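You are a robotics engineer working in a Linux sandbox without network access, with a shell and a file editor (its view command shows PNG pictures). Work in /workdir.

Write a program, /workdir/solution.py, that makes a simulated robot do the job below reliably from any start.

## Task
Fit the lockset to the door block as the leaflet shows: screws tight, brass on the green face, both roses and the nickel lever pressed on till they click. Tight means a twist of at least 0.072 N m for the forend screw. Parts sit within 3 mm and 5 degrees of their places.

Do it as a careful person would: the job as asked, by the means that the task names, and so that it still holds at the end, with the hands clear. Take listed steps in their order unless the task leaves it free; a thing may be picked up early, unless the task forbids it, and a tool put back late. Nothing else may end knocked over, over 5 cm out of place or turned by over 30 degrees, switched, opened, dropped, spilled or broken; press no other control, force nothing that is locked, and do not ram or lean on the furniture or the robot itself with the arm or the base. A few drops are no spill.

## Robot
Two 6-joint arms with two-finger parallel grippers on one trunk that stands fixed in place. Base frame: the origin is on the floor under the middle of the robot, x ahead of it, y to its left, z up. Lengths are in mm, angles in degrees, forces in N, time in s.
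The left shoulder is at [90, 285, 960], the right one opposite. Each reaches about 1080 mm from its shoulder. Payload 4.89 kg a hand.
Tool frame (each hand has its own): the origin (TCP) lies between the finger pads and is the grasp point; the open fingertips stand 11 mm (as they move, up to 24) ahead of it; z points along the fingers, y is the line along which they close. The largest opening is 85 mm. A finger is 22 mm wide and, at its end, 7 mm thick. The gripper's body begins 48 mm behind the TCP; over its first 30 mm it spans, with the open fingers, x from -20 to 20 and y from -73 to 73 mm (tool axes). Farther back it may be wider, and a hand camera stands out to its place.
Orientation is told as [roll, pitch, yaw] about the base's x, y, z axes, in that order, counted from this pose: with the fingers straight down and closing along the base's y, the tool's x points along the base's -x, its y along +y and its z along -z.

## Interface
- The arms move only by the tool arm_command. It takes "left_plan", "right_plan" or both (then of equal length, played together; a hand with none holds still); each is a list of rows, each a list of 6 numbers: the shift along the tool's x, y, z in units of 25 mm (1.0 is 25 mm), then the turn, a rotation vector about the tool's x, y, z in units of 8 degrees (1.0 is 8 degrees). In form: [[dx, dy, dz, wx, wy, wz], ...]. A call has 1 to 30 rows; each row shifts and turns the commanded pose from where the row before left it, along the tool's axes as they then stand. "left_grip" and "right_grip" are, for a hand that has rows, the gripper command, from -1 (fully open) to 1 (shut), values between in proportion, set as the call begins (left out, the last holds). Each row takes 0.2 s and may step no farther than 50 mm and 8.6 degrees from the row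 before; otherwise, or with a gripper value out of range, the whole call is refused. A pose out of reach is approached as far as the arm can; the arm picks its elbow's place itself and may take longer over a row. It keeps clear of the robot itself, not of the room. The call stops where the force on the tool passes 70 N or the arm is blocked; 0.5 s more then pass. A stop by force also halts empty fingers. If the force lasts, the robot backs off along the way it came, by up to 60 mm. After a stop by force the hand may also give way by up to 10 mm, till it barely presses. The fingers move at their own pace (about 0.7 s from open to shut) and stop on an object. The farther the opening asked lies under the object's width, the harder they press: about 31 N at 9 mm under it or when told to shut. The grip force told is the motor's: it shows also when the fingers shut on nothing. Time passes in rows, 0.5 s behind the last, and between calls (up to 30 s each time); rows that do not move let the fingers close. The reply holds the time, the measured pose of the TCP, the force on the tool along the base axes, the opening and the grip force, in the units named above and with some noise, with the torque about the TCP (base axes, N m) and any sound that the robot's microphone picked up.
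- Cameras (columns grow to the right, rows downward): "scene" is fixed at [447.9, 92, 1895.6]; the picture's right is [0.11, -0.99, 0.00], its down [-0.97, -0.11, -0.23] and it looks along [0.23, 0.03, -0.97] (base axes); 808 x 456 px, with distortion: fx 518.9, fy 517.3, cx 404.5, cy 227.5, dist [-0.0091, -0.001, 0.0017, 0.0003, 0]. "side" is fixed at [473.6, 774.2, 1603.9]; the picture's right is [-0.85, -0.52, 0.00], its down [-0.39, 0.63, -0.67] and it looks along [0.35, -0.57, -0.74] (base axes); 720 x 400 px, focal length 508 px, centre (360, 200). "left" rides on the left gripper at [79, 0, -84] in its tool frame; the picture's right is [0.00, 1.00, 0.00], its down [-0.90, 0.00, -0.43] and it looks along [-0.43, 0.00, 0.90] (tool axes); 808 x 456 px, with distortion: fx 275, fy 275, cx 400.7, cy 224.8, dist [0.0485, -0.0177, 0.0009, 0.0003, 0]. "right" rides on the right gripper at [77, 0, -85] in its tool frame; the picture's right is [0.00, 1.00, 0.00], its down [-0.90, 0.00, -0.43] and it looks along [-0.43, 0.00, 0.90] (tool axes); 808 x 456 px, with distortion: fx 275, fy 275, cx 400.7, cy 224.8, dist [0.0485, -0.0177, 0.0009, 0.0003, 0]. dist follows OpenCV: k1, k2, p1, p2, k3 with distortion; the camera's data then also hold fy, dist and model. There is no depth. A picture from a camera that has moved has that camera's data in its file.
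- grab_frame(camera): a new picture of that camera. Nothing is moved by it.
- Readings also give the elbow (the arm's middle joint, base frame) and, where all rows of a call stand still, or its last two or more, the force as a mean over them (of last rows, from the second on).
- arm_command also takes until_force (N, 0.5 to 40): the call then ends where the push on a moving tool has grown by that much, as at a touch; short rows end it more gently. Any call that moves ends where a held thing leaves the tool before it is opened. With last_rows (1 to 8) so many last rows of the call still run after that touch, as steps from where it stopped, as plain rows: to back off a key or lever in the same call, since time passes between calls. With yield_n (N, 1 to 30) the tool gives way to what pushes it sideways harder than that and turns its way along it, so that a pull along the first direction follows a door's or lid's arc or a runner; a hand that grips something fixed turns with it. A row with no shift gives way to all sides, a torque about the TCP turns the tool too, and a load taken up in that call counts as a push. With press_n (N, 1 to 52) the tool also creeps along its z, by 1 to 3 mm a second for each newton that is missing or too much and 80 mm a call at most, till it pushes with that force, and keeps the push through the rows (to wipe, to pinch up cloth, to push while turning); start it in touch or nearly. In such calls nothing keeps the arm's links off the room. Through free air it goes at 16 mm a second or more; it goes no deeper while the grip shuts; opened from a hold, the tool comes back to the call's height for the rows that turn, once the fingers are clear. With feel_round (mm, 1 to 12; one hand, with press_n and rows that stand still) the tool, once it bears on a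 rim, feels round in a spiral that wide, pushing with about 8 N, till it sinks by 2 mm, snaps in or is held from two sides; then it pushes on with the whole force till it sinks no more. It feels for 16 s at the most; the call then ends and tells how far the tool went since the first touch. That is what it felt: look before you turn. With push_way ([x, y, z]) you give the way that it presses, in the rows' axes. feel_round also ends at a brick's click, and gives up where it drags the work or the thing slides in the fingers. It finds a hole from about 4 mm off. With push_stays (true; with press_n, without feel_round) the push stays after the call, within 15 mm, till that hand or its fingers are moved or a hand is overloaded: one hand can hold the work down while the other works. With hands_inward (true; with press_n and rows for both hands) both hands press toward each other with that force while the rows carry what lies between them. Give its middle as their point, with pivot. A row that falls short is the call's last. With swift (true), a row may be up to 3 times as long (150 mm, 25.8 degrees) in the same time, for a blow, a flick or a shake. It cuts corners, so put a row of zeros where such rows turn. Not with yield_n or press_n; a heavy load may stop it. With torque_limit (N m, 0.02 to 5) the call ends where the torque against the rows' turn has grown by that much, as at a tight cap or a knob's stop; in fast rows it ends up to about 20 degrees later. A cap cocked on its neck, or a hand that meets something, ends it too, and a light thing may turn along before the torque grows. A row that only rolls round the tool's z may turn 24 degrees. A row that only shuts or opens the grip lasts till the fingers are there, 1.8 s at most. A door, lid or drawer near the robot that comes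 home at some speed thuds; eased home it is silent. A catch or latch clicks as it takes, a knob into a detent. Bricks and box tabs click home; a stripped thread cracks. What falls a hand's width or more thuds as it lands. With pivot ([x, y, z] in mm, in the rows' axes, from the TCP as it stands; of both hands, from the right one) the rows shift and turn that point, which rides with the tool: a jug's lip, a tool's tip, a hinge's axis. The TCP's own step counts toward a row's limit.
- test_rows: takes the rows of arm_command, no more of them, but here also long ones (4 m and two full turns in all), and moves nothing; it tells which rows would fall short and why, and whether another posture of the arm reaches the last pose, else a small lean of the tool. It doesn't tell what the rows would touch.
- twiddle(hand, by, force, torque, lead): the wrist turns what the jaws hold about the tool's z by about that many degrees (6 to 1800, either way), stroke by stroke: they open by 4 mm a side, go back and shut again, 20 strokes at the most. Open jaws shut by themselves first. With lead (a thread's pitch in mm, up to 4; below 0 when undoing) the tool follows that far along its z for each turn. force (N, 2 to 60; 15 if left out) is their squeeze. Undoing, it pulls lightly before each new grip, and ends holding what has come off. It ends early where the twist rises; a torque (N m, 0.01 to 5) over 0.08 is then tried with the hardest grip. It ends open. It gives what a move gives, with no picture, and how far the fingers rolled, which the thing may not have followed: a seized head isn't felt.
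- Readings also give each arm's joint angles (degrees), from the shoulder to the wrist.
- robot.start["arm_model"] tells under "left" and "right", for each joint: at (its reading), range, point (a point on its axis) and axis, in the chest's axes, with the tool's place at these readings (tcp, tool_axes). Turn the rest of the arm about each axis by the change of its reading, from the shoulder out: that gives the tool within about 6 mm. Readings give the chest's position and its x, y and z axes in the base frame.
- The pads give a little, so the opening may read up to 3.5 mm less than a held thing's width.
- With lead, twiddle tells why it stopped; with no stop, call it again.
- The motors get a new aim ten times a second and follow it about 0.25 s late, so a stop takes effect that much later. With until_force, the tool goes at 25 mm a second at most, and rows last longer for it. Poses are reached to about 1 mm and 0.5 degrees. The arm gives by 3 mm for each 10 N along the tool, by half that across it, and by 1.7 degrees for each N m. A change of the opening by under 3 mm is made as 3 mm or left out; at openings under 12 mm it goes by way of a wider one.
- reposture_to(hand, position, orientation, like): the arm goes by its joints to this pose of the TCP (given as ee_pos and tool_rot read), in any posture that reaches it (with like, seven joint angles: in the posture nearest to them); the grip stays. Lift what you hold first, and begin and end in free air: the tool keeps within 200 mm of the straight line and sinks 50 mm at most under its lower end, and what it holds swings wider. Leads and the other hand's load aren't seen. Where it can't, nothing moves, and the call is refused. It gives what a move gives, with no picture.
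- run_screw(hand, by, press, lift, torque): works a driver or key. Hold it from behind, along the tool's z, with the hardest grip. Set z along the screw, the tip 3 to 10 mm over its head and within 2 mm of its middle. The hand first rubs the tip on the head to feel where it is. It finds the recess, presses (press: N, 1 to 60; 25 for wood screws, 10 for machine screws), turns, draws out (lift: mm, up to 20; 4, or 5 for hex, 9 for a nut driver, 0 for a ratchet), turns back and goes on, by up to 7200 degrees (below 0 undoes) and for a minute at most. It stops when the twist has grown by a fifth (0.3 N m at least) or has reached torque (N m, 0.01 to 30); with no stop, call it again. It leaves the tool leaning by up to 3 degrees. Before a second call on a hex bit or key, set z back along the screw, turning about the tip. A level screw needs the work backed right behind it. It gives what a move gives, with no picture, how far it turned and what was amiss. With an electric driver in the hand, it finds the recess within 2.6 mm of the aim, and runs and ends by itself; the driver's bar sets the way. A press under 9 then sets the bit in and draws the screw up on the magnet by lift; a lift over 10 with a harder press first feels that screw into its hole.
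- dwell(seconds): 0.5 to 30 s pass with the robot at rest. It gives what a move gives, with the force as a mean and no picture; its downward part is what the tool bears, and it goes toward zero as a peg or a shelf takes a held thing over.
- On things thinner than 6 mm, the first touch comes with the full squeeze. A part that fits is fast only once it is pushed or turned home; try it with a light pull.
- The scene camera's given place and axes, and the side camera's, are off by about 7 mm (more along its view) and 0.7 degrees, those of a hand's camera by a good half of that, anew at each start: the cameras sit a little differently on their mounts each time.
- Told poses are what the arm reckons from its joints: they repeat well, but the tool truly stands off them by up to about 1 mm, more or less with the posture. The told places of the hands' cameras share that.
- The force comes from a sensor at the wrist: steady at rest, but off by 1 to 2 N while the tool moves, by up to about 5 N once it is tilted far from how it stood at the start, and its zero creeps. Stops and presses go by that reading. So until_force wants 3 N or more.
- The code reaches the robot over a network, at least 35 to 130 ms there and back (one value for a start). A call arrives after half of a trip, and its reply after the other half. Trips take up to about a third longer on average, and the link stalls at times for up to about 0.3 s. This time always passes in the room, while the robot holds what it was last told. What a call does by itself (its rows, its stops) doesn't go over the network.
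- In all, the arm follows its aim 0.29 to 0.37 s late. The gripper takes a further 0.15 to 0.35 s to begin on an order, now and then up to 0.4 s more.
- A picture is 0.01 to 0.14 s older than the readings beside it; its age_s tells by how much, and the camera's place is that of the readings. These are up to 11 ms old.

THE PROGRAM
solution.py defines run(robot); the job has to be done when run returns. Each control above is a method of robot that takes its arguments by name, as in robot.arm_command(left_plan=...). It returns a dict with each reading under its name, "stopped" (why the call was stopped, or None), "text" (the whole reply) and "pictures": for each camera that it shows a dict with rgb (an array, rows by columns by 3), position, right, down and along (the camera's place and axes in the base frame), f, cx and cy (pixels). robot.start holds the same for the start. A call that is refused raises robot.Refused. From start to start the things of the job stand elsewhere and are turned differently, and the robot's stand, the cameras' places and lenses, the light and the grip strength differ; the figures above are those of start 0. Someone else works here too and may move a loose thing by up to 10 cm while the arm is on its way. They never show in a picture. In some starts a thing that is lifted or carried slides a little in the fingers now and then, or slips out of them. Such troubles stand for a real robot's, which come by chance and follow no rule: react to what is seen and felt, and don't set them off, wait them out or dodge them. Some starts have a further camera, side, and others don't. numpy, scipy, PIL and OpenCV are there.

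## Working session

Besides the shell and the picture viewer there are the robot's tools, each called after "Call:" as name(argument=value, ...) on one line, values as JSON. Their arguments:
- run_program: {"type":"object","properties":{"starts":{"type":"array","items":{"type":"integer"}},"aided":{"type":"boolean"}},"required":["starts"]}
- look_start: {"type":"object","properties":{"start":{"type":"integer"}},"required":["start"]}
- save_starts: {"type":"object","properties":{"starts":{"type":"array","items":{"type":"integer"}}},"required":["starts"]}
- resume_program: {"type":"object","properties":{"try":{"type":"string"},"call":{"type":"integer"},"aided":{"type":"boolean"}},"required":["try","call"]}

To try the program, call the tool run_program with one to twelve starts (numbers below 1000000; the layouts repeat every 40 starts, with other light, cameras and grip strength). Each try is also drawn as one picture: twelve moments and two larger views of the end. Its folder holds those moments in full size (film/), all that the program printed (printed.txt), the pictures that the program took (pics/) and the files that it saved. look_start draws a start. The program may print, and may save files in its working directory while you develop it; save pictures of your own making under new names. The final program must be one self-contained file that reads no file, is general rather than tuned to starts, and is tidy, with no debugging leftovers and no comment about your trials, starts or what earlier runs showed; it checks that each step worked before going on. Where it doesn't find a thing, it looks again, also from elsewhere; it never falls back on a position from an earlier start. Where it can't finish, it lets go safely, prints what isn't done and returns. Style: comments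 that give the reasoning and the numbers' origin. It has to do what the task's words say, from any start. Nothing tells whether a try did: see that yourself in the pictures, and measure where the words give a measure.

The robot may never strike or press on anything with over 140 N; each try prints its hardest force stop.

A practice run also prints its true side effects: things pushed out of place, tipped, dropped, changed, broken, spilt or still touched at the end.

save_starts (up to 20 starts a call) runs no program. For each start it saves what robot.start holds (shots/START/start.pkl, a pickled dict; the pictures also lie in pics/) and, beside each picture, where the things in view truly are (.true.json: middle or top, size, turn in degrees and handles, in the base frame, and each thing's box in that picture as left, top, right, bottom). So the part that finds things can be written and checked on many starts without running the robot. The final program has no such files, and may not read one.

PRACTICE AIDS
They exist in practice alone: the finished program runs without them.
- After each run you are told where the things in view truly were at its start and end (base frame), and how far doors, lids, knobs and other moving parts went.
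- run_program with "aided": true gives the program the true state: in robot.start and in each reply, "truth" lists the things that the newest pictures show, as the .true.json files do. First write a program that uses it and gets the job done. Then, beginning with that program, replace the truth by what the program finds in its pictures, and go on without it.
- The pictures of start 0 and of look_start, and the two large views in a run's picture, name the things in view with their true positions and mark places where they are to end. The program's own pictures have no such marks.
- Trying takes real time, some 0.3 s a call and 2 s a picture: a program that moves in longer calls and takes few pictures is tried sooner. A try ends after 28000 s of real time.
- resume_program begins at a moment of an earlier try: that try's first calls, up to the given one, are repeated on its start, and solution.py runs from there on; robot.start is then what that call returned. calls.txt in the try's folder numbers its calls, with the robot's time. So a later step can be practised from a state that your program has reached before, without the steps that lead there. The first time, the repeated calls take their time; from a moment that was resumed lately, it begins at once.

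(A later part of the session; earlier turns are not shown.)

```bash
cd /workdir/src; cat p0_math.py p1_arm.py
```

```text
import collections
import contextlib
import copy
import functools
import itertools
import math

import cv2
import numpy as np
from scipy.ndimage import maximum_filter
from scipy.optimize import least_squares
from scipy.sparse.csgraph import dijkstra
from scipy.spatial.distance import cdist
from scipy.spatial.transform import Rotation

HANDS = ("left", "right")
OTHER = {"left": "right", "right": "left"}
X, Y, Z = np.eye(3)
CORNERS = np.array([[1, 1], [-1, 1], [-1, -1], [1, -1]])


class Trouble(Exception):
    """A step did not work out; the caller may try it another way."""


class NoWay(Trouble):
    """A move was not even begun, for want of reach or of room."""


# ---------------------------------------------------------------------------
# Poses are 4 x 4 matrices, in millimetres and degrees.
# ---------------------------------------------------------------------------

def unit(v):
    v = np.asarray(v, float)
    return v / np.maximum(np.linalg.norm(v, axis=-1, keepdims=True), 1e-9)


def shift(*v):
    pose = np.eye(4)
    pose[:3, 3] = v[0] if len(v) == 1 else v
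    return pose


def turn(axis, degrees):
    pose = np.eye(4)
    pose[:3, :3] = Rotation.from_rotvec(unit(axis) * degrees, degrees=True).as_matrix()
    return pose


def frame(origin, z, x):
    """The pose at origin with this z axis, and its x axis as near to x as can be."""
    z = unit(z)
    y = unit(np.cross(z, x))
    pose = shift(origin)
    pose[:3, :3] = np.array([np.cross(y, z), y, z]).T
    return pose


def inv(pose):
    return np.linalg.inv(pose)


def carry(pose, points):
    """Points given in a pose's own axes, in the axes that the pose is given in."""
    return np.asarray(points, float) @ np.swapaxes(pose[..., :3, :3], -1, -2) + (
        pose[..., None, :3, 3] if pose.ndim > 2 else pose[:3, 3])


def poses_at(places, turns):
    poses = np.tile(np.eye(4), (len(places), 1, 1))
    poses[:, :3, :3], poses[:, :3, 3] = turns.as_matrix(), places
    return poses


def pose_of(step):
    """Six numbers (a shift, then a rotation vector) as a pose."""
    pose = shift(step[:3])
    pose[:3, :3] = Rotation.from_rotvec(step[3:], degrees=True).as_matrix()
    return pose


def step_of(pose):
    return np.r_[pose[:3, 3], Rotation.from_matrix(pose[:3, :3]).as_rotvec(degrees=True)]


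def apart(a, b):
    """The distance and the angle between two poses."""
    step = step_of(inv(a) @ b)
    return np.linalg.norm(step[:3]), np.linalg.norm(step[3:])


def line(a, b, count):
    """count poses on the straight way from a (left out) to b."""
    step = step_of(inv(a) @ b)
    return np.array([a @ pose_of(step * k / count) for k in range(1, count + 1)])


class Solid:
    """A prism whose section is a rounded rectangle: a box, a round bar or an oval bar."""

    def __init__(self, pose, size, corner=0.0):
        self.pose, self.size, self.corner = pose, np.asarray(size, float), corner

    def at(self, pose):
        return Solid(pose @ self.pose, self.size, self.corner)

    def balls(self):
        """Balls (x, y, z, radius) that about fill the prism."""
        radius = max(self.size.min() / 2, 4.0)
        free = np.maximum(self.size / 2 - radius, 0)
        grid = np.array(list(itertools.product(
            *[np.linspace(-f, f, 1 + math.ceil(f / max(radius * 0.8, 6))) for f in free])))
        if self.corner > radius:
            core = self.size[:2] / 2 - self.corner
            nearest = np.clip(grid[:, :2], -core, core)
            out = grid[:, :2] - nearest
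            reach = np.minimum(np.linalg.norm(out, axis=1, keepdims=True), self.corner - radius)
            grid[:, :2] = nearest + unit(out) * reach
        return np.c_[carry(self.pose, grid), np.full(len(grid), radius)]


def box(x, y, z, corner=0.0):
    """The prism between these limits, with its upright edges rounded."""
    limits = np.array([x, y, z], float)
    return Solid(shift(limits.mean(1)), limits[:, 1] - limits[:, 0], corner)


def bar(a, b, diameter):
    a, b = np.asarray(a, float), np.asarray(b, float)
    side = X if abs(unit(b - a)[0]) < 0.9 else Y
    return Solid(frame((a + b) / 2, b - a, side),
                 (diameter, diameter, np.linalg.norm(b - a)), diameter / 2)


class Solids:
    """Several solids, laid out so that many points can be tested at once."""

    def __init__(self, solids):
        back = np.array([inv(s.pose) for s in solids], np.float32)
        self.axes = [np.ascontiguousarray(back[:, k, :3].T) for k in range(3)]
        self.origin = [back[:, k, 3] for k in range(3)]
        self.corner = np.array([s.corner for s in solids], np.float32)
        self.half = np.array([s.size / 2 for s in solids], np.float32).T

    def distance(self, points):
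        """The signed distance from each point to the nearest solid."""
        points = points.astype(np.float32)
        x, y, z = (np.abs(points @ self.axes[k] + self.origin[k]) - self.half[k] for k in range(3))
        x, y = x + self.corner, y + self.corner
        flat = (np.sqrt(np.maximum(x, 0) ** 2 + np.maximum(y, 0) ** 2)
                + np.minimum(np.maximum(x, y), 0) - self.corner)
        return (np.sqrt(np.maximum(flat, 0) ** 2 + np.maximum(z, 0) ** 2)
                + np.minimum(np.maximum(flat, z), 0)).min(-1)


# ---------------------------------------------------------------------------
# The arms.  The lengths and ranges are those of robot.start["arm_model"]; the
# left arm is the mirror image of the right one.
# ---------------------------------------------------------------------------

ARM_BASE = np.array([60.0, -420.0, 960.0])
UPPER_ARM, FOREARM, WRIST_OUT, WRIST_ON, TOOL_LENGTH = 425.0, 392.0, 134.0, 100.0, 242.0
# The shoulder's ranges are cut to the space before the robot, and the fifth
# joint's so that the wrist keeps to one posture, well off its singularities.
JOINT_RANGE = np.array([[-75, 100], [-60, 112], [10, 160], [-63, 270], [12, 164], [-172, 172]], float)
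TOOL_AT_ZERO = np.array([[-1.0, 0, 0], [0, 0, 1], [0, 1, 0]])
MIRROR = np.diag([1.0, -1, 1, 1])
TOOL_DOWN = np.diag([-1.0, 1, -1])


def spin(axis, radians):
    """Rotation matrices about one of the base's axes, for an array of angles."""
    i, j = (axis + 1) % 3, (axis + 2) % 3
    out = np.zeros(np.shape(radians) + (3, 3))
    out[..., axis, axis] = 1
    out[..., i, i] = out[..., j, j] = np.cos(radians)
    out[..., j, i] = np.sin(radians)
    out[..., i, j] = -np.sin(radians)
    return out


def forward(hand, joints):
    """For rows of joint angles: the arm's seven corner points, and the tool's pose."""
    q = np.radians(np.atleast_2d(joints))
    axes = spin(2, q[:, 0])
    across = axes[:, :, 1]
    axes = axes @ spin(1, q[:, 1])
    elbow = ARM_BASE + UPPER_ARM * axes[:, :, 2]
    axes = axes @ spin(1, q[:, 2])
    wrist = elbow + FOREARM * axes[:, :, 2]
    axes = axes @ spin(1, -q[:, 3])
    last = wrist + WRIST_OUT * across + WRIST_ON * axes[:, :, 0]
    axes = axes @ spin(0, -q[:, 4])
    tool = np.tile(np.eye(4), (len(q), 1, 1))
    tool[:, :3, 3] = last + TOOL_LENGTH * axes[:, :, 1]
    tool[:, :3, :3] = axes @ spin(1, q[:, 5]) @ TOOL_AT_ZERO
    points = np.stack([ARM_BASE + 138 * across, elbow + 138 * across, elbow + 7 * across,
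                       wrist + 7 * across, wrist + WRIST_OUT * across, last, tool[:, :3, 3]], 1)
    if hand == "left":
        return points * [1, -1, 1], MIRROR @ tool @ MIRROR
    return points, tool


def joints_for(hand, tool):
    """The joint angles for one or many tool poses; NaN where the arm is too short."""
    if hand == "left":
        tool = MIRROR @ tool @ MIRROR
    last = tool[..., :3, 3] - TOOL_LENGTH * tool[..., :3, 2] - ARM_BASE
    with np.errstate(invalid="ignore"):
        radial = np.sqrt(last[..., 0] ** 2 + last[..., 1] ** 2 - WRIST_OUT ** 2)
        q1 = np.arctan2(last[..., 1], last[..., 0]) - np.arctan2(WRIST_OUT, radial)
        m = spin(2, -q1) @ tool[..., :3, :3] @ TOOL_AT_ZERO.T
        q5 = np.arccos(np.clip(m[..., 1, 1], -1, 1))
        pitch = np.arctan2(-m[..., 0, 1], -m[..., 2, 1])
        q6 = np.arctan2(-m[..., 1, 0], m[..., 1, 2])
        out, up = radial - WRIST_ON * np.cos(pitch), last[..., 2] + WRIST_ON * np.sin(pitch)
        q3 = np.arccos((out ** 2 + up ** 2 - UPPER_ARM ** 2 - FOREARM ** 2) / (2 * UPPER_ARM * FOREARM))
        q2 = np.arctan2(out, up) - np.arctan2(FOREARM * np.sin(q3), UPPER_ARM + FOREARM * np.cos(q3))
    joints = np.degrees(np.stack([q1, q2, q3, q2 + q3 - pitch, q5, q6], -1))
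    joints[..., 3] = (joints[..., 3] + 76) % 360 - 76
    return joints


def leeway(joints):
    """Degrees left to the nearest end of a joint's range; negative out of reach."""
    room = np.minimum(joints - JOINT_RANGE[:, 0], JOINT_RANGE[:, 1] - joints).min(-1)
    return np.nan_to_num(room, nan=-99.0)


def link_balls():
    """Balls along the links, as weights of the corner points, and their radii."""
    weights, radii = [], []
    for a, b, first, last, count, radius in (
            (0, 1, 0.15, 1.0, 7, 56), (2, 1, 0.1, 1.25, 3, 62), (2, 3, 0.12, 0.9, 8, 42),
            (3, 4, -0.33, 0.7, 5, 44), (4, 5, -0.35, 0.75, 4, 44), (5, 6, -0.14, 0.2, 4, 44)):
        for share in np.linspace(first, last, count):
            weights.append(np.eye(7)[a] * (1 - share) + np.eye(7)[b] * share)
            radii.append(radius)
    return np.array(weights), np.array(radii, float)


LINK_WEIGHTS, LINK_RADII = link_balls()
LONG_LINKS = 18  # so many of these balls make up the upper arm, the elbow and the forearm
FINGER_BALLS = 18  # so many of a hand's balls make up the two fingers' ends


def fingertip(opening):
    """How far the fingertips stand ahead of the TCP: they swing on links 57 mm long."""
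    return 24.1 - 57 + math.sqrt(57 ** 2 - (opening / 2 - 6) ** 2)


def hand_balls(opening):
    """The gripper with its camera as balls (x, y, z, radius), in the tool's axes.

    Each radius includes the berth that this piece is to be given: next to none
    at the fingertips, more farther back, where an error of angle counts.
    """
    tip, half = fingertip(opening), opening / 2
    finger = [(x, half + 3.5, tip - 3.5, 3.5) for x in (-7.5, 0, 7.5)]
    finger += [(x, half + 6.5, tip - back, 7) for x in (-4.5, 4.5) for back in (12, 22, 32)]
    finger += [(x, half + out, tip - 45, 11) for x in (-5, 5) for out in (10, 22)]
    outer = 52 + 0.14 * opening
    finger += [(0, (half + 22 + outer) / 2, (tip - 113) / 2, 19), (0, outer - 4, -74, 22)]
    balls = [(x, side * y, z, r) for x, y, z, r in finger for side in (-1, 1)]
    balls += [(0, y, -68, 24) for y in (-22, 0, 22)] + [(0, y, -98, 38) for y in (-20, 20)]
    balls += [(0, 0, -130, 47), (0, 0, -162, 48), (-40, 0, -104, 30), (55, 0, -108, 22), (88, 0, -98, 29)]
    return np.array(balls, float)


def hand_solids(opening):
    """What of the gripper can stand in a camera's line of sight."""
    tip, half = fingertip(opening), opening / 2
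    solids = [box((-22, 22), (-66, 66), (-100, -46)), bar((0, 0, -260), (0, 0, -95), 80)]
    for side in (0, 180):
        solids += [s.at(turn(Z, side)) for s in (
            box((-11.5, 11.5), (half - 0.3, half + 8), (tip - 38, tip + 0.5)),
            box((-11.5, 11.5), (half + 6, half + 14), (tip - 38, tip - 5)),
            box((-16, 16), (half, half + 36), (-50, tip - 36)))]
    return solids



def arm_solids(hand, joints, tool, opening):
    """What of an arm can stand in a camera's line of sight."""
    points = forward(hand, joints)[0][0]
    links = [bar(points[a], points[b], diameter) for a, b, diameter in (
        (0, 1, 115), (1, 2, 125), (2, 3, 90), (3, 4, 95), (4, 5, 95))]
    return links + [s.at(tool) for s in hand_solids(opening)]
```

```bash
cd /workdir/src; cat p4_motion.py
```

```text
# ---------------------------------------------------------------------------
# Moving without touching anything.
# ---------------------------------------------------------------------------

# The trunk and the beam that bears the arms, and the table as an endless slab.
FIXED = [bar((0, 0, 0), (0, 0, 1050), 400), box((-150, 180), (-500, 500), (700, 900)),
         box((250, 3000), (-3000, 3000), (0, TABLE))]
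JOINT_COST = np.array([1.6, 1.6, 1.2, 0.8, 0.8, 0.5])  # about how far a degree moves things


def arm_balls(hand, joints, tool_balls):
    """Centres (for each row of joints) and radii of the balls of an arm and its hand."""
    points, tool = forward(hand, joints)
    return (np.concatenate([LINK_WEIGHTS @ points, carry(tool, tool_balls[:, :3])], 1),
            np.r_[LINK_RADII + 8, tool_balls[:, 3]])


class Space:
    """What one arm, with these balls riding on its tool, has to keep clear of."""

    def __init__(self, hand, tool_balls, solids, other=None):
        self.hand, self.tool_balls, self.solids, self.other = hand, tool_balls, Solids(solids), other

    def clearance(self, joints, grasping=False):
        """The narrowest gap for each row of joint angles; negative where it touches.

        In a grasp the fingers are placed far more exactly than the rest, so their gaps
        then count several times over, and those of the links less than half.
        """
        centres, radii = arm_balls(self.hand, joints, self.tool_balls)
        first = 7  # the upper arm stays far from everything but the other arm
        gaps = self.solids.distance(centres[:, first:]) - radii[first:]
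        riding = len(LINK_RADII)
        if grasping:
            links, fingers, _ = np.split(gaps, [riding - first, riding - first + FINGER_BALLS], axis=1)
            links[links > 0] *= 0.4
            fingers *= 10
        gap = gaps.min(1)
        own = np.linalg.norm(centres[:, riding:, None] - centres[:, None, 2:LONG_LINKS:2], axis=-1)
        gap = np.minimum(gap, (own - radii[riding:, None] - radii[2:LONG_LINKS:2]).min((1, 2)) + 10)
        if self.other is not None:
            between = cdist(centres.reshape(-1, 3), self.other[:, :3]) - self.other[:, 3]
            gap = np.minimum(gap, (between.min(1).reshape(len(centres), -1) - radii).min(1))
        return gap

    def route(self, start, goal, over=None, berth=18.0):
        """Joint angles to pass through from start to goal, or None.

        The shortest way through a cloud of postures is sought, and its legs are
        only tested when they come up.  The berth narrows toward the two ends as
        far as these themselves are hemmed in.  If over is a box, the tool stays
        in it, or as near to it as at the ends.
        """
        ends = np.array([start, goal])
        end_gap, end_tool = self.clearance(ends), forward(self.hand, ends)[1]
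        over = over and Solids([over])

        def free(joints):
            places = forward(self.hand, joints)[1][:, :3, 3]
            away = cdist(places, end_tool[:, :3, 3])
            clear = self.clearance(joints) >= np.minimum(berth, (end_gap - 1.5 + 0.15 * away).min(1))
            return clear & (not over or over.distance(places) < max(0, *over.distance(end_tool[:, :3, 3]) + 10))

        def leg_free(a, b):
            count = math.ceil(np.abs((b - a) * JOINT_COST).max() / 2.0) + 2
            return free(np.linspace(a, b, count)).all()

        if leg_free(start, goal):
            return ends
        rng = np.random.default_rng(0)
        lifted = joints_for(self.hand, np.array([
            shift(-inward, 0, up) @ tool @ shift(0, 0, -back) for tool in end_tool
            for up, back, inward in ((0, 50, 0), (60, 0, 0), (60, 50, 20), (130, 0, 30),
                                     (130, 60, 60), (220, 40, 120), (60, 120, 100))]))
        for spread in (12, 30):
            cloud = start + rng.uniform(-0.1, 1.1, (150, 6)) * (goal - start) + rng.normal(0, spread, (150, 6))
            nodes = np.r_[lifted, cloud - [0, 10, 0, 0, 0, 0]]
            nodes = nodes[leeway(nodes) > 0]
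            nodes = np.r_[ends, nodes[free(nodes)]]
            cost = cdist(nodes * JOINT_COST, nodes * JOINT_COST) + 3
            tested = set()
            for _ in range(250):
                length, before = dijkstra(cost, indices=0, return_predecessors=True)
                if not np.isfinite(length[1]):
                    break
                path = [1]
                while path[0]:
                    path.insert(0, before[path[0]])
                for a, b in zip(path, path[1:]):
                    if (a, b) not in tested and not leg_free(nodes[a], nodes[b]):
                        cost[a, b] = cost[b, a] = 0
                        break
                    tested.add((a, b))
                else:
                    return nodes[path]
        return None


class Arms:
    """The robot's controls, in poses."""

    def __init__(self, robot):
        self.robot, self.now = robot, robot.start
        self.snaps = 0    # how many snaps have been heard so far

    def call(self, control, **arguments):
        try:
            reply = getattr(self.robot, control)(**arguments)
        except self.robot.Refused as refusal:
            raise Trouble(f"the robot refused {control}: {refusal}") from refusal
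        self.now = {**self.now, **reply}
        self.snaps += any(sound in str(reply.get("heard")) for sound in ("snap", "click"))
        return reply

    def tool(self, hand):
        pose = shift(self.now[hand + "_ee_pos"])
        pose[:3, :3] = Rotation.from_euler("xyz", self.now[hand + "_tool_rot"], degrees=True).as_matrix() @ TOOL_DOWN
        return pose

    def joints(self, hand):
        return np.delete(np.array(self.now[hand + "_joint angles"], float), 2)

    def opening(self, hand):
        return self.now[hand + "_opening"]

    def play(self, hand, poses, opening=None, still=1, **options):
        """Send the tool through these poses, one row each.  Returns why it stopped, or None."""
        poses = [self.tool(hand), *poses]
        rows = [(step_of(inv(a) @ b) / [25, 25, 25, 8, 8, 8]).tolist() for a, b in zip(poses, poses[1:])]
        rows += [[0.0] * 6] * still
        if opening is not None:
            options[hand + "_grip"] = float(np.clip(1 - 2 * opening / 85, -1, 1))
        for first in range(0, len(rows), 30):
            reply = self.call("arm_command", **{hand + "_plan": rows[first:first + 30]}, **options)
            if reply["stopped"] or "out of reach" in reply["text"]:
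                return reply["stopped"] or "out of reach"
        return None

    def grip(self, hand, opening):
        self.play(hand, [], opening)
        return self.opening(hand)

    def straight(self, hand, pose, step=20.0, **options):
        distance, angle = apart(self.tool(hand), pose)
        count = max(1, math.ceil(distance / step), math.ceil(angle / 6))
        return self.play(hand, line(self.tool(hand), pose, count), **options)

    def settle(self, hand, pose, point=None, **options):
        """Go to a pose as exactly as can be.  Returns why the hand stopped, or None.

        The tool stands on a grid of about 1.1 mm and half a degree.  So a small error is
        only corrected in part, lest it hop to and fro; and what is left, square to the
        z axis of the pose point (in the tool's axes), is taken out there by a slight turn.
        """
        stopped = self.straight(hand, pose, 5.0, still=2, **options)
        for _ in range(3):
            if not stopped and apart(self.tool(hand), pose)[0] > 0.8:
                stopped = self.play(hand, line(self.tool(hand), pose, 5)[2:3], still=2, **options)
        for _ in range(2 * (point is not None)):
            error = carry(inv(self.tool(hand) @ point), (pose @ point)[:3, 3])[:2]
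            if not stopped and np.linalg.norm(error) > 0.25:
                swing = np.cross(point[:3, 3], point[:3, :2].T) * math.pi / 180
                degrees = swing.T @ np.linalg.solve(swing @ swing.T + 0.02 * np.eye(2), error)
                stopped = self.play(hand, [self.tool(hand) @ pose_of(np.r_[0 * Z, degrees])], still=2, **options)
        return stopped

    def press(self, hand, way, force, rows=8, **options):
        """Press along a way, given in the base frame."""
        return self.play(hand, [], still=rows, press_n=force, push_way=(way @ self.tool(hand)[:3, :3]).tolist(), **options)

    def follow(self, hand, path, opening=None):
        """Go through these joint angles, in rows as long as the robot takes them."""
        poses = []
        start = joints_for(hand, self.tool(hand))
        for a, b in zip([start, *path[1:-1]], path[1:]):
            count = max(1, math.ceil(np.abs(b - a).max() / 8))
            while True:
                leg = forward(hand, np.linspace(a, b, count + 1))[1]
                steps = np.array([apart(p, q) for p, q in zip(leg, leg[1:])])
                excess = (steps / [45, 8]).max()
                if excess <= 1:
                    break
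                count = math.ceil(count * excess)
            poses += list(leg[1:])
        return self.play(hand, poses, opening, still=2)
```

```bash
cd /workdir/src; cat p2_parts.py
```

```text
# ---------------------------------------------------------------------------
# The things.  Sizes were measured in close pictures from the hand cameras.
# The door's axes: origin in the middle of its upper edge, x along that edge
# from the cylinder's hole toward the spindle's, y out of the green face, z up.
# Every part's axes are laid so that it goes home along its own -z.
# ---------------------------------------------------------------------------

TABLE = 720.0
DOOR_HEIGHT = 180.0
FACE = 22.1                    # half the door's thickness
SPINDLE = np.array([30.0, 0.0, -57.0])
OVAL = np.array([-27.0, 0.0, -57.0])
SCREW_HOLES = (68.0, -68.0)
PLATE, ROSE_HEIGHT = 6.4, 10.0  # how far a rose's base plate and the rose stand off the door


class Shape:
    """Solids, flat marks on them (holes, painted lines), and how many turns about z change nothing."""

    def __init__(self, solids, marks=(), turns=1):
        self.solids, self.marks = solids, list(marks)
        self.twins = np.array([turn(Z, 360 * k / turns) for k in range(turns)])
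        self.balls = np.concatenate([s.balls() for s in solids])
        self.middle = np.average([s.pose[:3, 3] for s in solids], 0, [s.size.prod() for s in solids])
        self.radius = np.linalg.norm(self.balls[:, :3] - self.middle, axis=1).max() + 5

    def at(self, pose):
        return [s.at(pose) for s in self.solids]


def mark(middle, out, length, width, rounded=False):
    return Solid(frame(middle, out, X), (length, width, 0), rounded * width / 2)


DOOR = Shape(
    [box((-120, 120), (-FACE, FACE), (-112, 0)), box((-85, 85), (-FACE, FACE), (-169, -112)),
     box((-110, 110), (-60, 60), (-180, -169)), bar(SPINDLE - (FACE + PLATE) * Y, SPINDLE + (FACE + PLATE) * Y, 43.2),
     box((55.5, 82.5), (-45, 45), (-169, -131.4)), box((-82.5, -55.5), (-45, 45), (-169, -131.4))],
    [mark((0, 0, 0), Z, 160.8, 22.8), mark((0, 0, -3.2), Z, 108.6, 14.2), mark((0, 14.1, 0), Z, 240, 0)]
    + [mark((x, 0, -3.2), Z, 4.3, 4.3, True) for x in SCREW_HOLES]
    + [mark(OVAL + FACE * out, out, 31.2, 18.1, True) for out in (Y, -Y)]
    + [mark(SPINDLE + (FACE + PLATE) * out, out, 13, 13, True) for out in (Y, -Y)])
LOCK = Shape([box((-80, 80), (-11, 11), (-2.6, 0)), box((-54, 54), (-6.5, 6.5), (-78.5, -2.6)),
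              box((-44, -12), (-4.7, 4.7), (0, 18)), box((20.2, 39.6), (-5.8, 5.8), (0, 12.5))],
             [mark((x, 0, 0), Z, 5.4, 5.4, True) for x in SCREW_HOLES]
             + [mark(OVAL + 6.5 * out, out, 31.2, 18.1, True) for out in (Y, -Y)]
             + [mark(SPINDLE + 6.5 * out, out, 19, 19, True) for out in (Y, -Y)])
SCREW = Shape([bar((0, 0, -4.5), (0, 0, 0), 8), bar((0, 0, -24), (0, 0, -4.5), 4.5)], [mark((0, 0, 0), Z, 5.3, 5.3, True)])
ROSE = Shape([bar((0, 0, 0), (0, 0, ROSE_HEIGHT), 51.6)],
             [mark((0, 0, ROSE_HEIGHT), Z, 12.1, 12.1, True), mark((0, 0, 0), -Z, 45, 45, True)], turns=24)
CYLINDER = Shape([box((-14.8, 14.8), (-8.3, 8.3), (-46, 0), 8.3), box((-19.3, 19.3), (-12.7, 12.7), (0, 3.5), 12.7),
                  bar((0, 0, 3.5), (0, 0, 11), 10.7), box((-13, 13), (-5, 5), (11, 27))], turns=2)
NICKEL_LEVER = Shape([bar((-8.8, 0, 46), (99.8, 0, 46), 18.7), bar((0, 0, 0), (0, 0, 46), 18)],
                     [mark((0, 0, 0), -Z, 8.6, 8.6)])
BRASS_LEVER = Shape(NICKEL_LEVER.solids + [box((-4, 4), (-4, 4), (-86.3, 0))])

# What else stands on the table, each with its origin on the table top.
LOCK_IN_BLOCK = shift(0, 0, 90.8)
SLOTTED_BLOCK = Shape([box((-75, 75), (-30, 30), (0, 43.6))], turns=2)
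LOADED_BLOCK = Shape(SLOTTED_BLOCK.solids + LOCK.at(LOCK_IN_BLOCK), [m.at(LOCK_IN_BLOCK) for m in LOCK.marks])
DRILLED_BLOCK = Shape([box((-75, 75), (-28, 28), (0, 18))], turns=2)
TOOL_BLOCK = Shape([box((-95, 95), (-35, 35), (0, 70)), box((21, 63), (-21, 21), (100, 226), 6),
                    bar((-42, 0, 100), (-42, 0, 196), 30)])
LEAFLET = Shape([box((0, 300), (-210, 210), (-2, 0)).at(shift(0, 0, 5.5) @ turn(Y, -60)), box((5, 193), (-210, 210), (0, 1))])

# The door's clamp is screwed to the table, so the table and the wall behind it are known with the door.
TABLE_CORNER, TABLE_SIZE = shift(-200, -650, -DOOR_HEIGHT), (560, 1300)  # less the strip by the wall
LEAFLET_PATCH = shift(120, -150, -DOOR_HEIGHT), (385, 790)               # it stands behind the door, facing it
FLOOR = box((-1000, -197), (-1500, 1500), (-182, -180))                  # the speckled floor shows through here
# The strip by the wall is not searched, and is kept clear of, 10 cm high, whatever may lie there.
WALL = [box((520, 700), (-3000, 3000), (-900, 1500)), box((360, 520), (-650, 650), (-DOOR_HEIGHT, -80))]


def resting(shape, axis, degrees):
    """The pose in which a shape, tipped so far, lies on a table at height 0."""
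    pose = turn(axis, degrees)
    low = min((s.pose[2, 3] - np.abs(s.pose[2, :3]) @ (s.size / 2 - s.corner * (X + Y))
               - s.corner * np.linalg.norm(s.pose[2, :2])) for s in shape.at(pose))
    return shift(0, 0, -low) @ pose


SCREW_LYING = resting(SCREW, Y, -83.5)   # on the rim of its head and on its tip


class Grasp:
    """A way to hold a part: the tool's pose in the part's axes, and the part's width there."""

    def __init__(self, pose, width, fits=True, spare=12, cost=0.0):
        """fits tells whether the part can be put home so; spare is how much wider the fingers open."""
        self.pose, self.width, self.opening = pose, width, min(width + spare, 85)
        self.fits, self.cost, self.failed = fits, cost, False

    def but(self, pose):
        """This grasp as it has turned out."""
        grasp = copy.copy(self)
        grasp.pose = pose
        return grasp


def pinch(point, closing, approach, tilt, depth, width, cost=0.0, **more):
    """The grasp in which the pads meet a part at point, and reach depth past it along approach.

    Tilted about the closing line, they do so with one corner, and the point lies
    as far inside the pad's end as inside its side.
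    """
    sine, cosine = abs(math.sin(math.radians(tilt))), math.cos(math.radians(tilt))
    inside = min(depth / (sine + cosine), 11) if tilt else 11
    ahead = (depth - inside * sine) / cosine
    return Grasp(frame(point, approach, np.cross(closing, approach)) @ turn(Y, tilt)
                 @ shift(np.sign(tilt) * (11 - inside), 0, ahead - fingertip(width)), width,
                 cost=cost + abs(tilt) / 40, **more)


class Part:
    """A loose thing: its shape, the ways to hold it, its place on the door, and where it is now."""

    def __init__(self, name, shape, brass, rests, grasps=(), home=None, stroke=0.0, short=0.0, nips=()):
        """rests are the ways it can lie, the likeliest first.  nips are further grasps, to get it out of a corner.

        brass tells its colour where that is needed to know it, and is None elsewhere.
        At stroke from its home it is still some 4 mm clear of the hole's rim.  A light
        push leaves it short of home by so much: the rest takes a snap, or the thread.
        """
        self.name, self.shape, self.brass, self.rests = name, shape, brass, rests
        self.home, self.stroke, self.short = home, stroke, short
        own = Solids(shape.solids)

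        def leaves_room(grasp):
            return all((own.distance(carry(grasp.pose @ shift(0, 0, -back), balls[:, :3])) > balls[:, 3] - 0.6).all()
                       for back, balls in [(0, hand_balls(grasp.width + 2))]
                       + [(back, hand_balls(grasp.opening)) for back in (0, 15, 30)])

        self.grasps, self.nips = list(filter(leaves_room, grasps)), list(filter(leaves_room, nips))
        self.pose = None              # where it lies or sits, in the base frame, if that is known
        self.hand = self.grasp = None  # while it is held
        self.lost_at = None           # where it was last known to be, once it is missed
        self.misses = []              # where the fingers found nothing to hold
        self.fitted = False           # it sits in the door, though perhaps not yet home
        self.fast = not short         # it has snapped or been tightened, if it has to
        self.fitters = HANDS

    def same(self, a, b):
        """Whether it would lie at about the same place at these two poses."""
        return np.linalg.norm(carry(a, self.shape.middle) - carry(b, self.shape.middle)) < 0.3 * self.shape.radius + 4

    def credit(self, seen):
        """How far a fit is to be believed: less where the fingers have come up empty before."""
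        return seen.share - 0.08 * sum(self.same(seen.pose, miss) for miss in self.misses)

    def lose(self, pose):
        self.lost_at = carry(pose, self.shape.middle)
        self.pose = self.hand = self.grasp = None
        self.fitted, self.fast = False, not self.short


def lock_grasps():
    grasps = [pinch((-24, 0, 9), side * Y, -Z, tilt, 7.5, 10, spare=10)
              for side in (-1, 1) for tilt in (-35, -20, 0, 20, 35)]
    # Lying flat, it can only be taken across its whole height, between the two bolts.
    grasps += [pinch((4, 0, -39.2), a * Z, b * Y, tilt, 5, 78.5, fits=False)
               for a, b in itertools.product((-1, 1), repeat=2) for tilt in (-40, -20, 0, 20, 40)]
    return grasps


def screw_grasps():
    # Across the head, which lies near the pads' edge so that most of the shank stands free.
    grasps = [Grasp(frame((0, 0, -2), -X, side * Z) @ turn(Y, side * lean)
                    @ shift(side * aside, 0, depth - fingertip(8.8)), 8.8, spare=8, cost=(side < 0) + abs(lean) / 20)
              for side in (1, -1) for lean, aside, depth in ((-6.5, 6, 3.3), (-14, 3, 1.5), (5, 6, 2.4))]
    # Where it lies hemmed in, a leaning hand can nip it from any side and carry it to a better place.
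    down = SCREW_LYING[:3, :3].T @ -Z
    for askew, tilt in itertools.product(range(0, 360, 8), (-48, -40, -32, -20, 0, 20, 32, 40, 48)):
        closing = turn(down, askew)[:3, 1]
        grasps.append(pinch((0, 0, -11), closing, down, tilt, 2.4, 26 * abs(closing[2]) + 8.8 * abs(closing[1]),
                            spare=6, fits=False, cost=3 * abs(closing[2])))
    return grasps


def cylinder_grasps():
    tilts = (-70, -55, -40, -25, -12, 0, 12, 25, 40, 55, 70)
    grasps = [pinch((0, 0, 22), X, -Z, tilt, 10, 28.3) for tilt in tilts]
    grasps += [pinch((0, 0, 21), Y, -Z, tilt, 9, 10, cost=2) for tilt in tilts]
    return grasps + [pinch((0, 0, -24), closing, side * approach, tilt, 7, width, fits=False)
                     for closing, approach, width in ((X, Y, 29.6), (Y, X, 16.6))
                     for side in (-1, 1) for tilt in (-40, -20, 0, 20, 40)]


def lever_grasps():
    # Flat on the corner, the pads square the lever up and push right behind its neck.
    grasps = [pinch((0, 0, 40), side * Y, turn(Y, angle)[:3, 0], 0, 14, 18.7, spare=16)
              for side in (-1, 1) for angle in (-18, 0, 20, 40, 60, 80)]
    # By the neck alone, the hand may lean along the door.
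    grasps += [pinch((0, 0, 24), side * turn(Z, angle)[:3, 1], turn(Z, angle)[:3, 0], 0, 10, 18, cost=3)
               for side in (-1, 1) for angle in (-40, -22, 22, 40)]
    for a, b in itertools.product((-1, 1), repeat=2):
        grasps += [pinch((0, 0, 22), a * X, b * Y, tilt, 8, 18, fits=False) for tilt in (-30, 0, 30)]
        grasps += [pinch((along, 0, 46), a * closing, b * approach, tilt, 8, 18.7, fits=False)
                   for along in (40, 65) for closing, approach in ((Z, Y), (Y, Z))
                   for tilt in (-45, -25, 0, 25, 45)]
    return grasps


def nips_round(points, axis, widths, depth):
    """Grasps from all round an axis, at these points on it.  widths are those across the axis, the larger one first."""
    grasps = []
    for point, roll, tilt in itertools.product(points, range(0, 360, 20), (-50, -25, 0, 25, 50)):
        closing, approach = (frame(0 * Z, axis, X + Z) @ turn(Z, roll))[:3, :2].T
        width = widths[1] + (widths[0] - widths[1]) * abs(math.cos(math.radians(roll)))
        grasps += [pinch(point, side * closing, approach, tilt, depth, width, fits=False, spare=10) for side in (-1, 1)]
    return grasps


def lock_nips():
    """By the faces of the case, from below and from its ends."""
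    ways = [((x, 0, -66), Z) for x in (-40, 0, 40)] + [((-42 * end, 0, z), end * X) for end in (-1, 1) for z in (-25, -62)]
    return [pinch(point, side * Y, approach, tilt, 16, 13, fits=False)
            for point, approach in ways for side in (-1, 1) for tilt in (-50, -25, 0, 25, 50)]


def make_parts():
    """The parts, in the order in which the leaflet fits them."""
    def on_face(place, side, height, x):
        return frame(place + side * (FACE + height) * Y, side * Y, x)

    def rose(name, side):
        # The fingertips stay 3.5 mm off the rose's back, or they meet the door before it snaps.
        grasps = [pinch((0, 0, 7), Y, -Z, tilt, 3.5, 51.6) for tilt in (-50, -35, -20, 0, 20, 35, 50)]
        grasps += [pinch((0, 0, 5), X, Z, tilt, 3.5, 51.6, fits=False) for tilt in (-40, -20, 0, 20, 40)]
        nips = [pinch((0, 0, 5), Y, side * X, tilt, 6, 51.6, fits=False) for side in (-1, 1) for tilt in (-30, -15, 0, 15, 30)]
        return Part(name, ROSE, side > 0, [resting(ROSE, X, 0), resting(ROSE, X, 180)], grasps,
                    on_face(SPINDLE, side, 0, Z), 11, 2.0, nips)

    def lever(name, side, shape, stroke, short):
        return Part(name, shape, side > 0, [resting(shape, X, -90), resting(shape, X, 90)], lever_grasps(),
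                    on_face(SPINDLE, side, ROSE_HEIGHT, -Z), stroke, short,
                    nips_round([(30, 0, 46), (55, 0, 46), (80, 0, 46)], X, (18.7, 18.7), 6)
                    + nips_round([(0, 0, 18)], Z, (18, 18), 6))

    return [
        Part("mortise lock", LOCK, None, [resting(LOCK, X, tip) for tip in (86.6, -86.6, 0)],
             lock_grasps(), shift(0, 0, -0.5), 83, nips=lock_nips()),
        *[Part(name + " forend screw", SCREW, True, [SCREW_LYING], screw_grasps(), shift(x, 0, 3.5), 23.5, 10.0)
          for name, x in zip(("far", "near"), SCREW_HOLES)],
        rose("nickel rose", -1),
        Part("thumbturn cylinder", CYLINDER, None, [resting(CYLINDER, X, 0), resting(CYLINDER, X, 84.5)],
             cylinder_grasps(), on_face(OVAL, -1, 0, X), 50, nips=nips_round([(0, 0, -20), (0, 0, -34)], Z, (29.6, 16.6), 6)),
        rose("brass rose", 1),
        lever("brass lever", 1, BRASS_LEVER, 91, 0.0),
        lever("nickel lever", -1, NICKEL_LEVER, 27, 2.4)]


def make_furniture():
    """What else is on the table, the tallest first."""
    across = [pinch((x, 0, 34), Y, -Z, tilt, 12, 60) for x in (-55, -28, 0, 28, 55) for tilt in (-35, -15, 0, 15, 35)]
    return [Part("leaflet", LEAFLET, None, [np.eye(4)]), Part("tool block", TOOL_BLOCK, None, [np.eye(4)]),
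            Part("slotted block", SLOTTED_BLOCK, None, [np.eye(4)], across),
            Part("drilled block", DRILLED_BLOCK, None, [np.eye(4)])]
```

```bash
cd /workdir/src; cat p5_plan.py
```

```text
# ---------------------------------------------------------------------------
# Choosing hands and grasps.  A pose's "ease" is the smaller of the degrees left
# to a joint's end and a like figure for the gap to the nearest obstacle.
# ---------------------------------------------------------------------------

EASY = 22.0       # more ease than this is no better
NO_WAY = -99.0
BACK = 40.0       # how far behind a grasp the straight approach begins
LIFT = 45.0       # how far a part is lifted straight up: the lock stands 32 mm deep in its block
AHEAD = 10.0      # how far before its stroke a part is brought to the door
OVER_TABLE = box((-130, 300), (-560, 560), (-DOOR_HEIGHT, 170))   # in the door's axes
PARKED = {hand: frame((430, side * 520, 1090), -Z, -X) for hand, side in zip(HANDS, (1, -1))}


def yawed(degrees):
    return Rotation.from_rotvec(np.outer(degrees, Z), degrees=True)


def gaps(shape, poses, solids):
    """How far a shape keeps from these solids at each of these poses."""
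    balls = shape.balls[::1 + len(shape.balls) // 60]
    return (Solids(solids).distance(carry(poses, balls[:, :3])) - balls[:, 3]).min(-1)


class Cell(Arms):
    """The arms among the things on the table."""

    def __init__(self, robot):
        super().__init__(robot)
        self.parts, self.furniture = make_parts(), make_furniture()
        self.door = None
        self.backing = None       # the hand that is pressing on something, and must stay
        self.unknown = 275.0      # how high the things stand that have not been found yet
        self.rng = np.random.default_rng(1)

    def call(self, control, **arguments):
        """Any call may show that a hand has lost what it held: its fingers have then closed further."""
        reply = super().call(control, **arguments)
        for hand in HANDS:
            part = self.held(hand)
            if part and self.opening(hand) < (part.grasp.width - 4 if "left the tool" in str(reply["stopped"]) else 1.5):
                part.lose(self.where(part))
                raise Trouble(f"the {part.name} has slipped out of the {hand} hand")
        return reply

    def held(self, hand):
        return next((part for part in self.parts + self.furniture if part.hand == hand), None)

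    def busy(self, hand):
        return hand == self.backing or self.held(hand) is not None

    def where(self, part):
        return self.tool(part.hand) @ inv(part.grasp.pose) if part.hand else part.pose

    def things(self, but=None):
        """The solids of the door and of all that is known to be on the table or in a hand."""
        solids = [] if but is DOOR else DOOR.at(self.door @ shift(0, 0, -1))  # the forend lies sunk in it
        for part in self.parts + self.furniture:
            if part is not but and self.where(part) is not None and not (but is DOOR and part.fitted):
                solids += part.shape.at(self.where(part))
        return solids

    def solids(self, but=None):
        """Everything that stands still.  What is not fast to the door counts 1.5 mm larger all round."""
        solids = list(FIXED)
        if self.unknown:
            solids.append(box((450, 1600), (-1200, 1200), (TABLE, TABLE + self.unknown)))
        if self.door is not None:
            solids += DOOR.at(self.door) + [s.at(self.door) for s in WALL]
        for part in self.parts + self.furniture:
            if part is not but and part.pose is not None:
                more = 0 if part.fitted else 1.5
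                solids += [Solid(s.pose, s.size + 2 * more, s.corner + more) for s in part.shape.at(part.pose)]
        return solids

    def riding(self, hand, opening=None):
        """The balls of a hand and of what it holds, in the tool's axes."""
        balls, part = hand_balls(self.opening(hand) if opening is None else opening), self.held(hand)
        if part:
            own = part.shape.balls
            balls = np.r_[balls, np.c_[carry(inv(part.grasp.pose), own[:, :3]), own[:, 3]]]
        return balls

    def bulk(self, hand, tool=None):
        """The balls of a whole arm, in the base frame: as it stands, or with its tool at this pose."""
        centres, radii = arm_balls(hand, self.joints(hand) if tool is None else joints_for(hand, tool), self.riding(hand))
        return np.c_[centres[0], radii]

    def move(self, hand, tool, opening=None):
        """Take a hand to a pose by a free way; the other one makes room if it can and must."""
        goal, other = joints_for(hand, tool), OTHER[hand]
        if leeway(goal) < -2:
            raise NoWay(f"a pose is out of the {hand} arm's reach")
        balls = self.riding(hand)
        if opening is not None:
            balls = np.r_[balls, hand_balls(opening)[:FINGER_BALLS + 12]]
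        while True:
            space = Space(hand, balls, self.solids(), self.bulk(other))
            # A part is carried low, and well inside the table's edge, wherever there is such a way.
            limits = [OVER_TABLE.at(self.door), None] if self.held(hand) else [None]
            paths = (space.route(self.joints(hand), goal, over) for over in limits if space.clearance(goal)[0] > -4)
            path = next((path for path in paths if path is not None), None)
            if path is not None:
                break
            if self.busy(other) or self.parked(other) or tool is PARKED[hand]:
                raise NoWay(f"there is no free way for the {hand} hand")
            self.move(other, PARKED[other])
        stopped = self.follow(hand, path, opening)
        if stopped:
            raise Trouble(f"the {hand} hand was stopped on its way: {stopped}")

    def parked(self, hand):
        return apart(self.tool(hand), PARKED[hand])[0] < 30

    def park(self, hand):
        """Take a hand out of the way, if it is free to go."""
        if not self.parked(hand) and not self.busy(hand):
            self.move(hand, PARKED[hand])

    def ease(self, hand, ways, opening, solids, other=None):
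        """The ease of each of many ways; a way is a row of tool poses that are passed in turn."""
        joints = joints_for(hand, ways)
        ease = np.minimum(leeway(joints).min(1), EASY)
        ease[np.nan_to_num(np.abs(np.diff(joints, axis=1))).max((1, 2), initial=0) > 40] = NO_WAY
        space = Space(hand, hand_balls(opening), solids, other) if ease.max() > 0 else None
        for k in range(ways.shape[1]):
            left = np.flatnonzero(ease > 0)
            if len(left):
                gap = space.clearance(joints[left, k], grasping=True)
                ease[left] = np.minimum(ease[left], 6 + 2 * gap)
        return np.where(ease > 0, ease, NO_WAY)

    def pick_ease(self, hand, grasp, poses, solids):
        """The ease of taking a part in this grasp from each of these poses."""
        tools = poses @ grasp.pose
        ways = np.stack([tools @ shift(0, 0, -BACK), tools @ shift(0, 0, -BACK / 2), tools, shift(0, 0, LIFT) @ tools], 1)
        return self.ease(hand, ways, grasp.opening, solids)

    def homes(self, part):
        """The poses at which a part is equally at home; a screw may go in turned any way, as a rose may."""
        return self.door @ part.home @ (ROSE if part.shape is SCREW else part.shape).twins

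    def fit_ease(self, hand, part, grasp, solids):
        """The ease of putting a held part home, for each of its twin poses there."""
        homes = self.homes(part)
        tools = [homes @ shift(0, 0, out) @ grasp.pose for out in np.linspace(part.stroke + AHEAD, part.short + 3, 3)]
        ways = np.stack(tools + [tools[-1] @ shift(0, 0, -BACK)], 1)
        return self.ease(hand, ways, grasp.opening, solids)

    def meeting(self, part, hands, grasps, solids):
        """The best pose at which a part may pass from a giver to a taker, with its ease.

        It is sought low over the table and well inside its edge, in case the part should fall.
        """
        places = np.random.default_rng(1).uniform((-150, -450, -120), (150, 450, 170), (4000, 3))
        poses = self.door @ poses_at(places, Rotation.random(len(places), random_state=1)) @ shift(-part.shape.middle)
        risk = 0.03 * (places[:, 2] + 120) + 0.06 * np.maximum(-70 - places[:, 0], 0)
        ways = [np.stack([poses @ g.pose, poses @ g.pose @ shift(0, 0, -BACK)], 1) for g in grasps]
        ease = np.minimum(np.min([leeway(joints_for(hand, way)).min(1) for hand, way in zip(hands, ways)], 0), EASY)
        best = [k for k in np.argsort(risk - ease)[:100] if ease[k] > 0]
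        if not best:
            return NO_WAY, None
        ease = np.min([self.ease(hand, way[best], g.opening, solids) for hand, way, g in zip(hands, ways, grasps)], 0)
        ease[gaps(part.shape, poses[best], solids) < 30] = NO_WAY
        for k, its_ease in sorted(zip(best, ease), key=lambda pair: risk[pair[0]] - pair[1])[:8]:
            bulks = [arm_balls(hand, joints_for(hand, way[k]), hand_balls(g.opening)) for hand, way, g in zip(hands, ways, grasps)]
            links = len(LINK_RADII)
            between = min((cdist(a[0][0, :links], b[0][back]) - a[1][:links, None] - b[1]).min()
                          for a, b in (bulks, bulks[::-1]) for back in (0, 1))
            if its_ease > 0 and between > 8:
                return its_ease - risk[k] / 2, poses[k]
        return NO_WAY, None

    @staticmethod
    @functools.cache
    def agree(a, b):
        """Whether two hands can hold a part in these grasps at once, and come and go."""
        for me, it in ((a, b), (b, a)):
            still, moving = hand_balls(it.width), hand_balls(me.opening)
            for back in (0, BACK / 2, BACK):
                between = cdist(carry(me.pose @ shift(0, 0, -back), moving[:, :3]), carry(it.pose, still[:, :3]))
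                if (between - moving[:, 3:] - still[:, 3]).min() < 3:
                    return False
        return True

    def picks(self, part, grasps, pose, solids):
        """For each hand and grasp that can take a part lying at pose: the ease, and the best twin of that pose."""
        picks, poses = {}, pose @ part.shape.twins
        for hand, grasp in itertools.product(HANDS, grasps):
            ease = self.pick_ease(hand, grasp, poses, solids)
            if ease.max() > 0:
                picks[hand, grasp] = ease.max(), poses[ease.argmax()]
        return picks

    def chain(self, part, pose=None):
        """The best row of (hand, grasp, pose) steps that ends in a grasp fit to put the part home.

        The first step takes it from where it lies, or would lie at pose, or else tells how
        it is held; each further one is a handover.  Returns the chain's worth, and the chain.
        """
        solids, grasps = self.solids(but=part), list(part.grasps)
        if part.hand and pose is None:
            first = {(part.hand, part.grasp): (EASY, self.where(part))}
            grasps.append(part.grasp)
        else:
            first = self.picks(part, grasps, part.pose if pose is None else pose, solids)
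        last = {(hand, grasp): self.fit_ease(hand, part, grasp, solids).max()
                for hand in part.fitters for grasp in grasps if grasp.fits}
        last = {step: ease for step, ease in last.items() if ease > 0}

        # Each handover is a chance to drop the part, and costs about half of all the ease there is.
        chains = [((a,), min(first[a][0], last[a])) for a in first if a in last]
        if max([ease for _, ease in chains], default=0) < EASY / 2 and part.shape is not SCREW:
            for a, c in itertools.product(first, last):
                ease = min(first[a][0], last[c])
                if c[1] is part.grasp:
                    continue
                if a[0] != c[0]:
                    chains += [((a, c), ease)] * self.agree(a[1], c[1])
                else:
                    chains += [((a, (OTHER[a[0]], b), c), ease) for b in part.grasps
                               if self.agree(a[1], b) and self.agree(b, c[1])]

        def worth(steps, ease):
            return ease - 10 * (len(steps) - 1) - sum(grasp.cost for _, grasp in steps)

        best, met = (-math.inf, None), {}
        for steps, ease in sorted(chains, key=lambda chain: -worth(*chain)):
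            if worth(steps, ease) <= best[0] + 2 or (len(met) > 25 and best[1]) or len(met) > 150:
                break
            poses = [first[steps[0]][1]]
            for a, b in zip(steps, steps[1:]):
                if ease > 0 and (a, b) not in met:
                    met[a, b] = self.meeting(part, (a[0], b[0]), (a[1], b[1]), solids)
                if ease > 0:
                    ease = min(ease, met[a, b][0])
                    poses.append(met[a, b][1])
            if ease > 0 and worth(steps, ease) > best[0]:
                best = worth(steps, ease), [(*step, pose) for step, pose in zip(steps, poses)]
        return best

    def places(self, part):
        """Free poses on the table at which a held part can be laid down, the easiest first."""
        count, solids = 1500, self.solids(but=part)
        spots = self.rng.uniform((-130, -420, -DOOR_HEIGHT), (150, 420, -DOOR_HEIGHT), (count, 3))
        poses = (self.door @ poses_at(spots, yawed(self.rng.uniform(0, 360, count))) @ self.rng.choice(part.rests, count)
                 @ self.rng.choice(part.shape.twins, count))
        room = gaps(part.shape, poses, self.things(but=part))
        poses, room = poses[room > 30], room[room > 30]
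        # It may hang askew, so that the fingers meet the table first; it is then let go a little above it.
        for above in (6, 12, 20):
            ease = self.pick_ease(part.hand, part.grasp, shift(0, 0, above) @ poses, solids)
            if ease.max() > 0:
                break
        return [poses[k] for k in np.argsort(-ease - np.minimum(room, 100) / 10) if ease[k] > 0]

    def presses(self, part, hand):
        """The easiest way for a hand to press a fitted part toward the door with its fingertips.

        Returns the ease, the tool's pose as it touches, and the fingers' opening.
        """
        if part.shape is ROSE:
            height, opening, rolls = ROSE_HEIGHT, 22, np.arange(0, 360, 15)   # on both sides of the hole
        elif part.shape is LOCK:
            height, opening, rolls = 0, 0, (0, 180)                           # between the bolts
        else:
            height, opening = 27 if part.shape is CYLINDER else 55.4, 0       # on the knob, or across the handle
            rolls = 0, 20, 40, 140, 160, 180, 200, 220, 320, 340
        grasps = [pinch((0, 0, height), turn(Z, roll)[:3, 1], -Z, tilt, 0, opening)
                  for roll in rolls for tilt in (-70, -58, -45, -30, -15, 0, 15, 30, 45, 58, 70)]
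        touches = self.door @ part.home @ np.array([grasp.pose for grasp in grasps])
        ways = np.stack([shift(part.pose[:3, 2] * out) @ touches for out in (2, 20, 38)], 1)
        other = self.bulk(OTHER[hand]) if self.busy(OTHER[hand]) else None
        ease = self.ease(hand, ways, opening, self.solids(but=part), other)
        best = (ease - [2 * grasp.cost for grasp in grasps]).argmax()
        return ease[best], touches[best], opening

    def shove(self, part, goals, cost):
        """The best way to slide a thing over the table to one of these poses: hand, tool pose and goal."""
        solids, things = self.solids(but=part), self.things(but=part)
        # It need not keep farther from the others than it is now.
        least = min(gaps(part.shape, part.pose[None], things)[0] - 1.5, 6)
        free = [k for k in np.argsort(cost)[:600] if gaps(part.shape, line(part.pose, goals[k], 5), things).min() > least]
        free = free[:15] + free[15::1 + len(free) // 50]
        best = -math.inf, None
        for hand, grasp, twin in itertools.product(HANDS, part.grasps, part.shape.twins) if free else ():
            ease = self.pick_ease(hand, grasp, (part.pose @ twin)[None], solids)[0]
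            if ease > 0:
                ease = np.minimum(ease, self.pick_ease(hand, grasp, goals[free] @ twin, solids))
                worth = np.where(ease > 0, np.minimum(ease, 14) - grasp.cost - cost[free], -np.inf)
                if worth.max() > best[0]:
                    best = worth.max(), (hand, grasp, twin, goals[free[worth.argmax()]])
        if best[1] is None:
            raise NoWay(f"the {part.name} cannot be slid")
        return best[1]

    def sweep(self, part):
        """The solids that a part passes through on its way home."""
        return [s for out in np.arange(0, part.stroke + AHEAD + 8, 8) for s in part.shape.at(self.door @ part.home @ shift(0, 0, out))]

    def near(self, pose, most, count):
        """Many poses on the table round this one, and how far off each is: a degree counts as a millimetre."""
        steps = yawed(self.rng.uniform(0, 360, count)).apply(np.outer(self.rng.uniform(0, most, count), X))
        yaws = self.rng.uniform(-20, 20, count) * self.rng.uniform(0, 1, count)
        return shift(pose[:3, 3]) @ poses_at(steps, yawed(yaws)) @ shift(-pose[:3, 3]) @ pose, np.linalg.norm(steps, axis=1) + np.abs(yaws)
```

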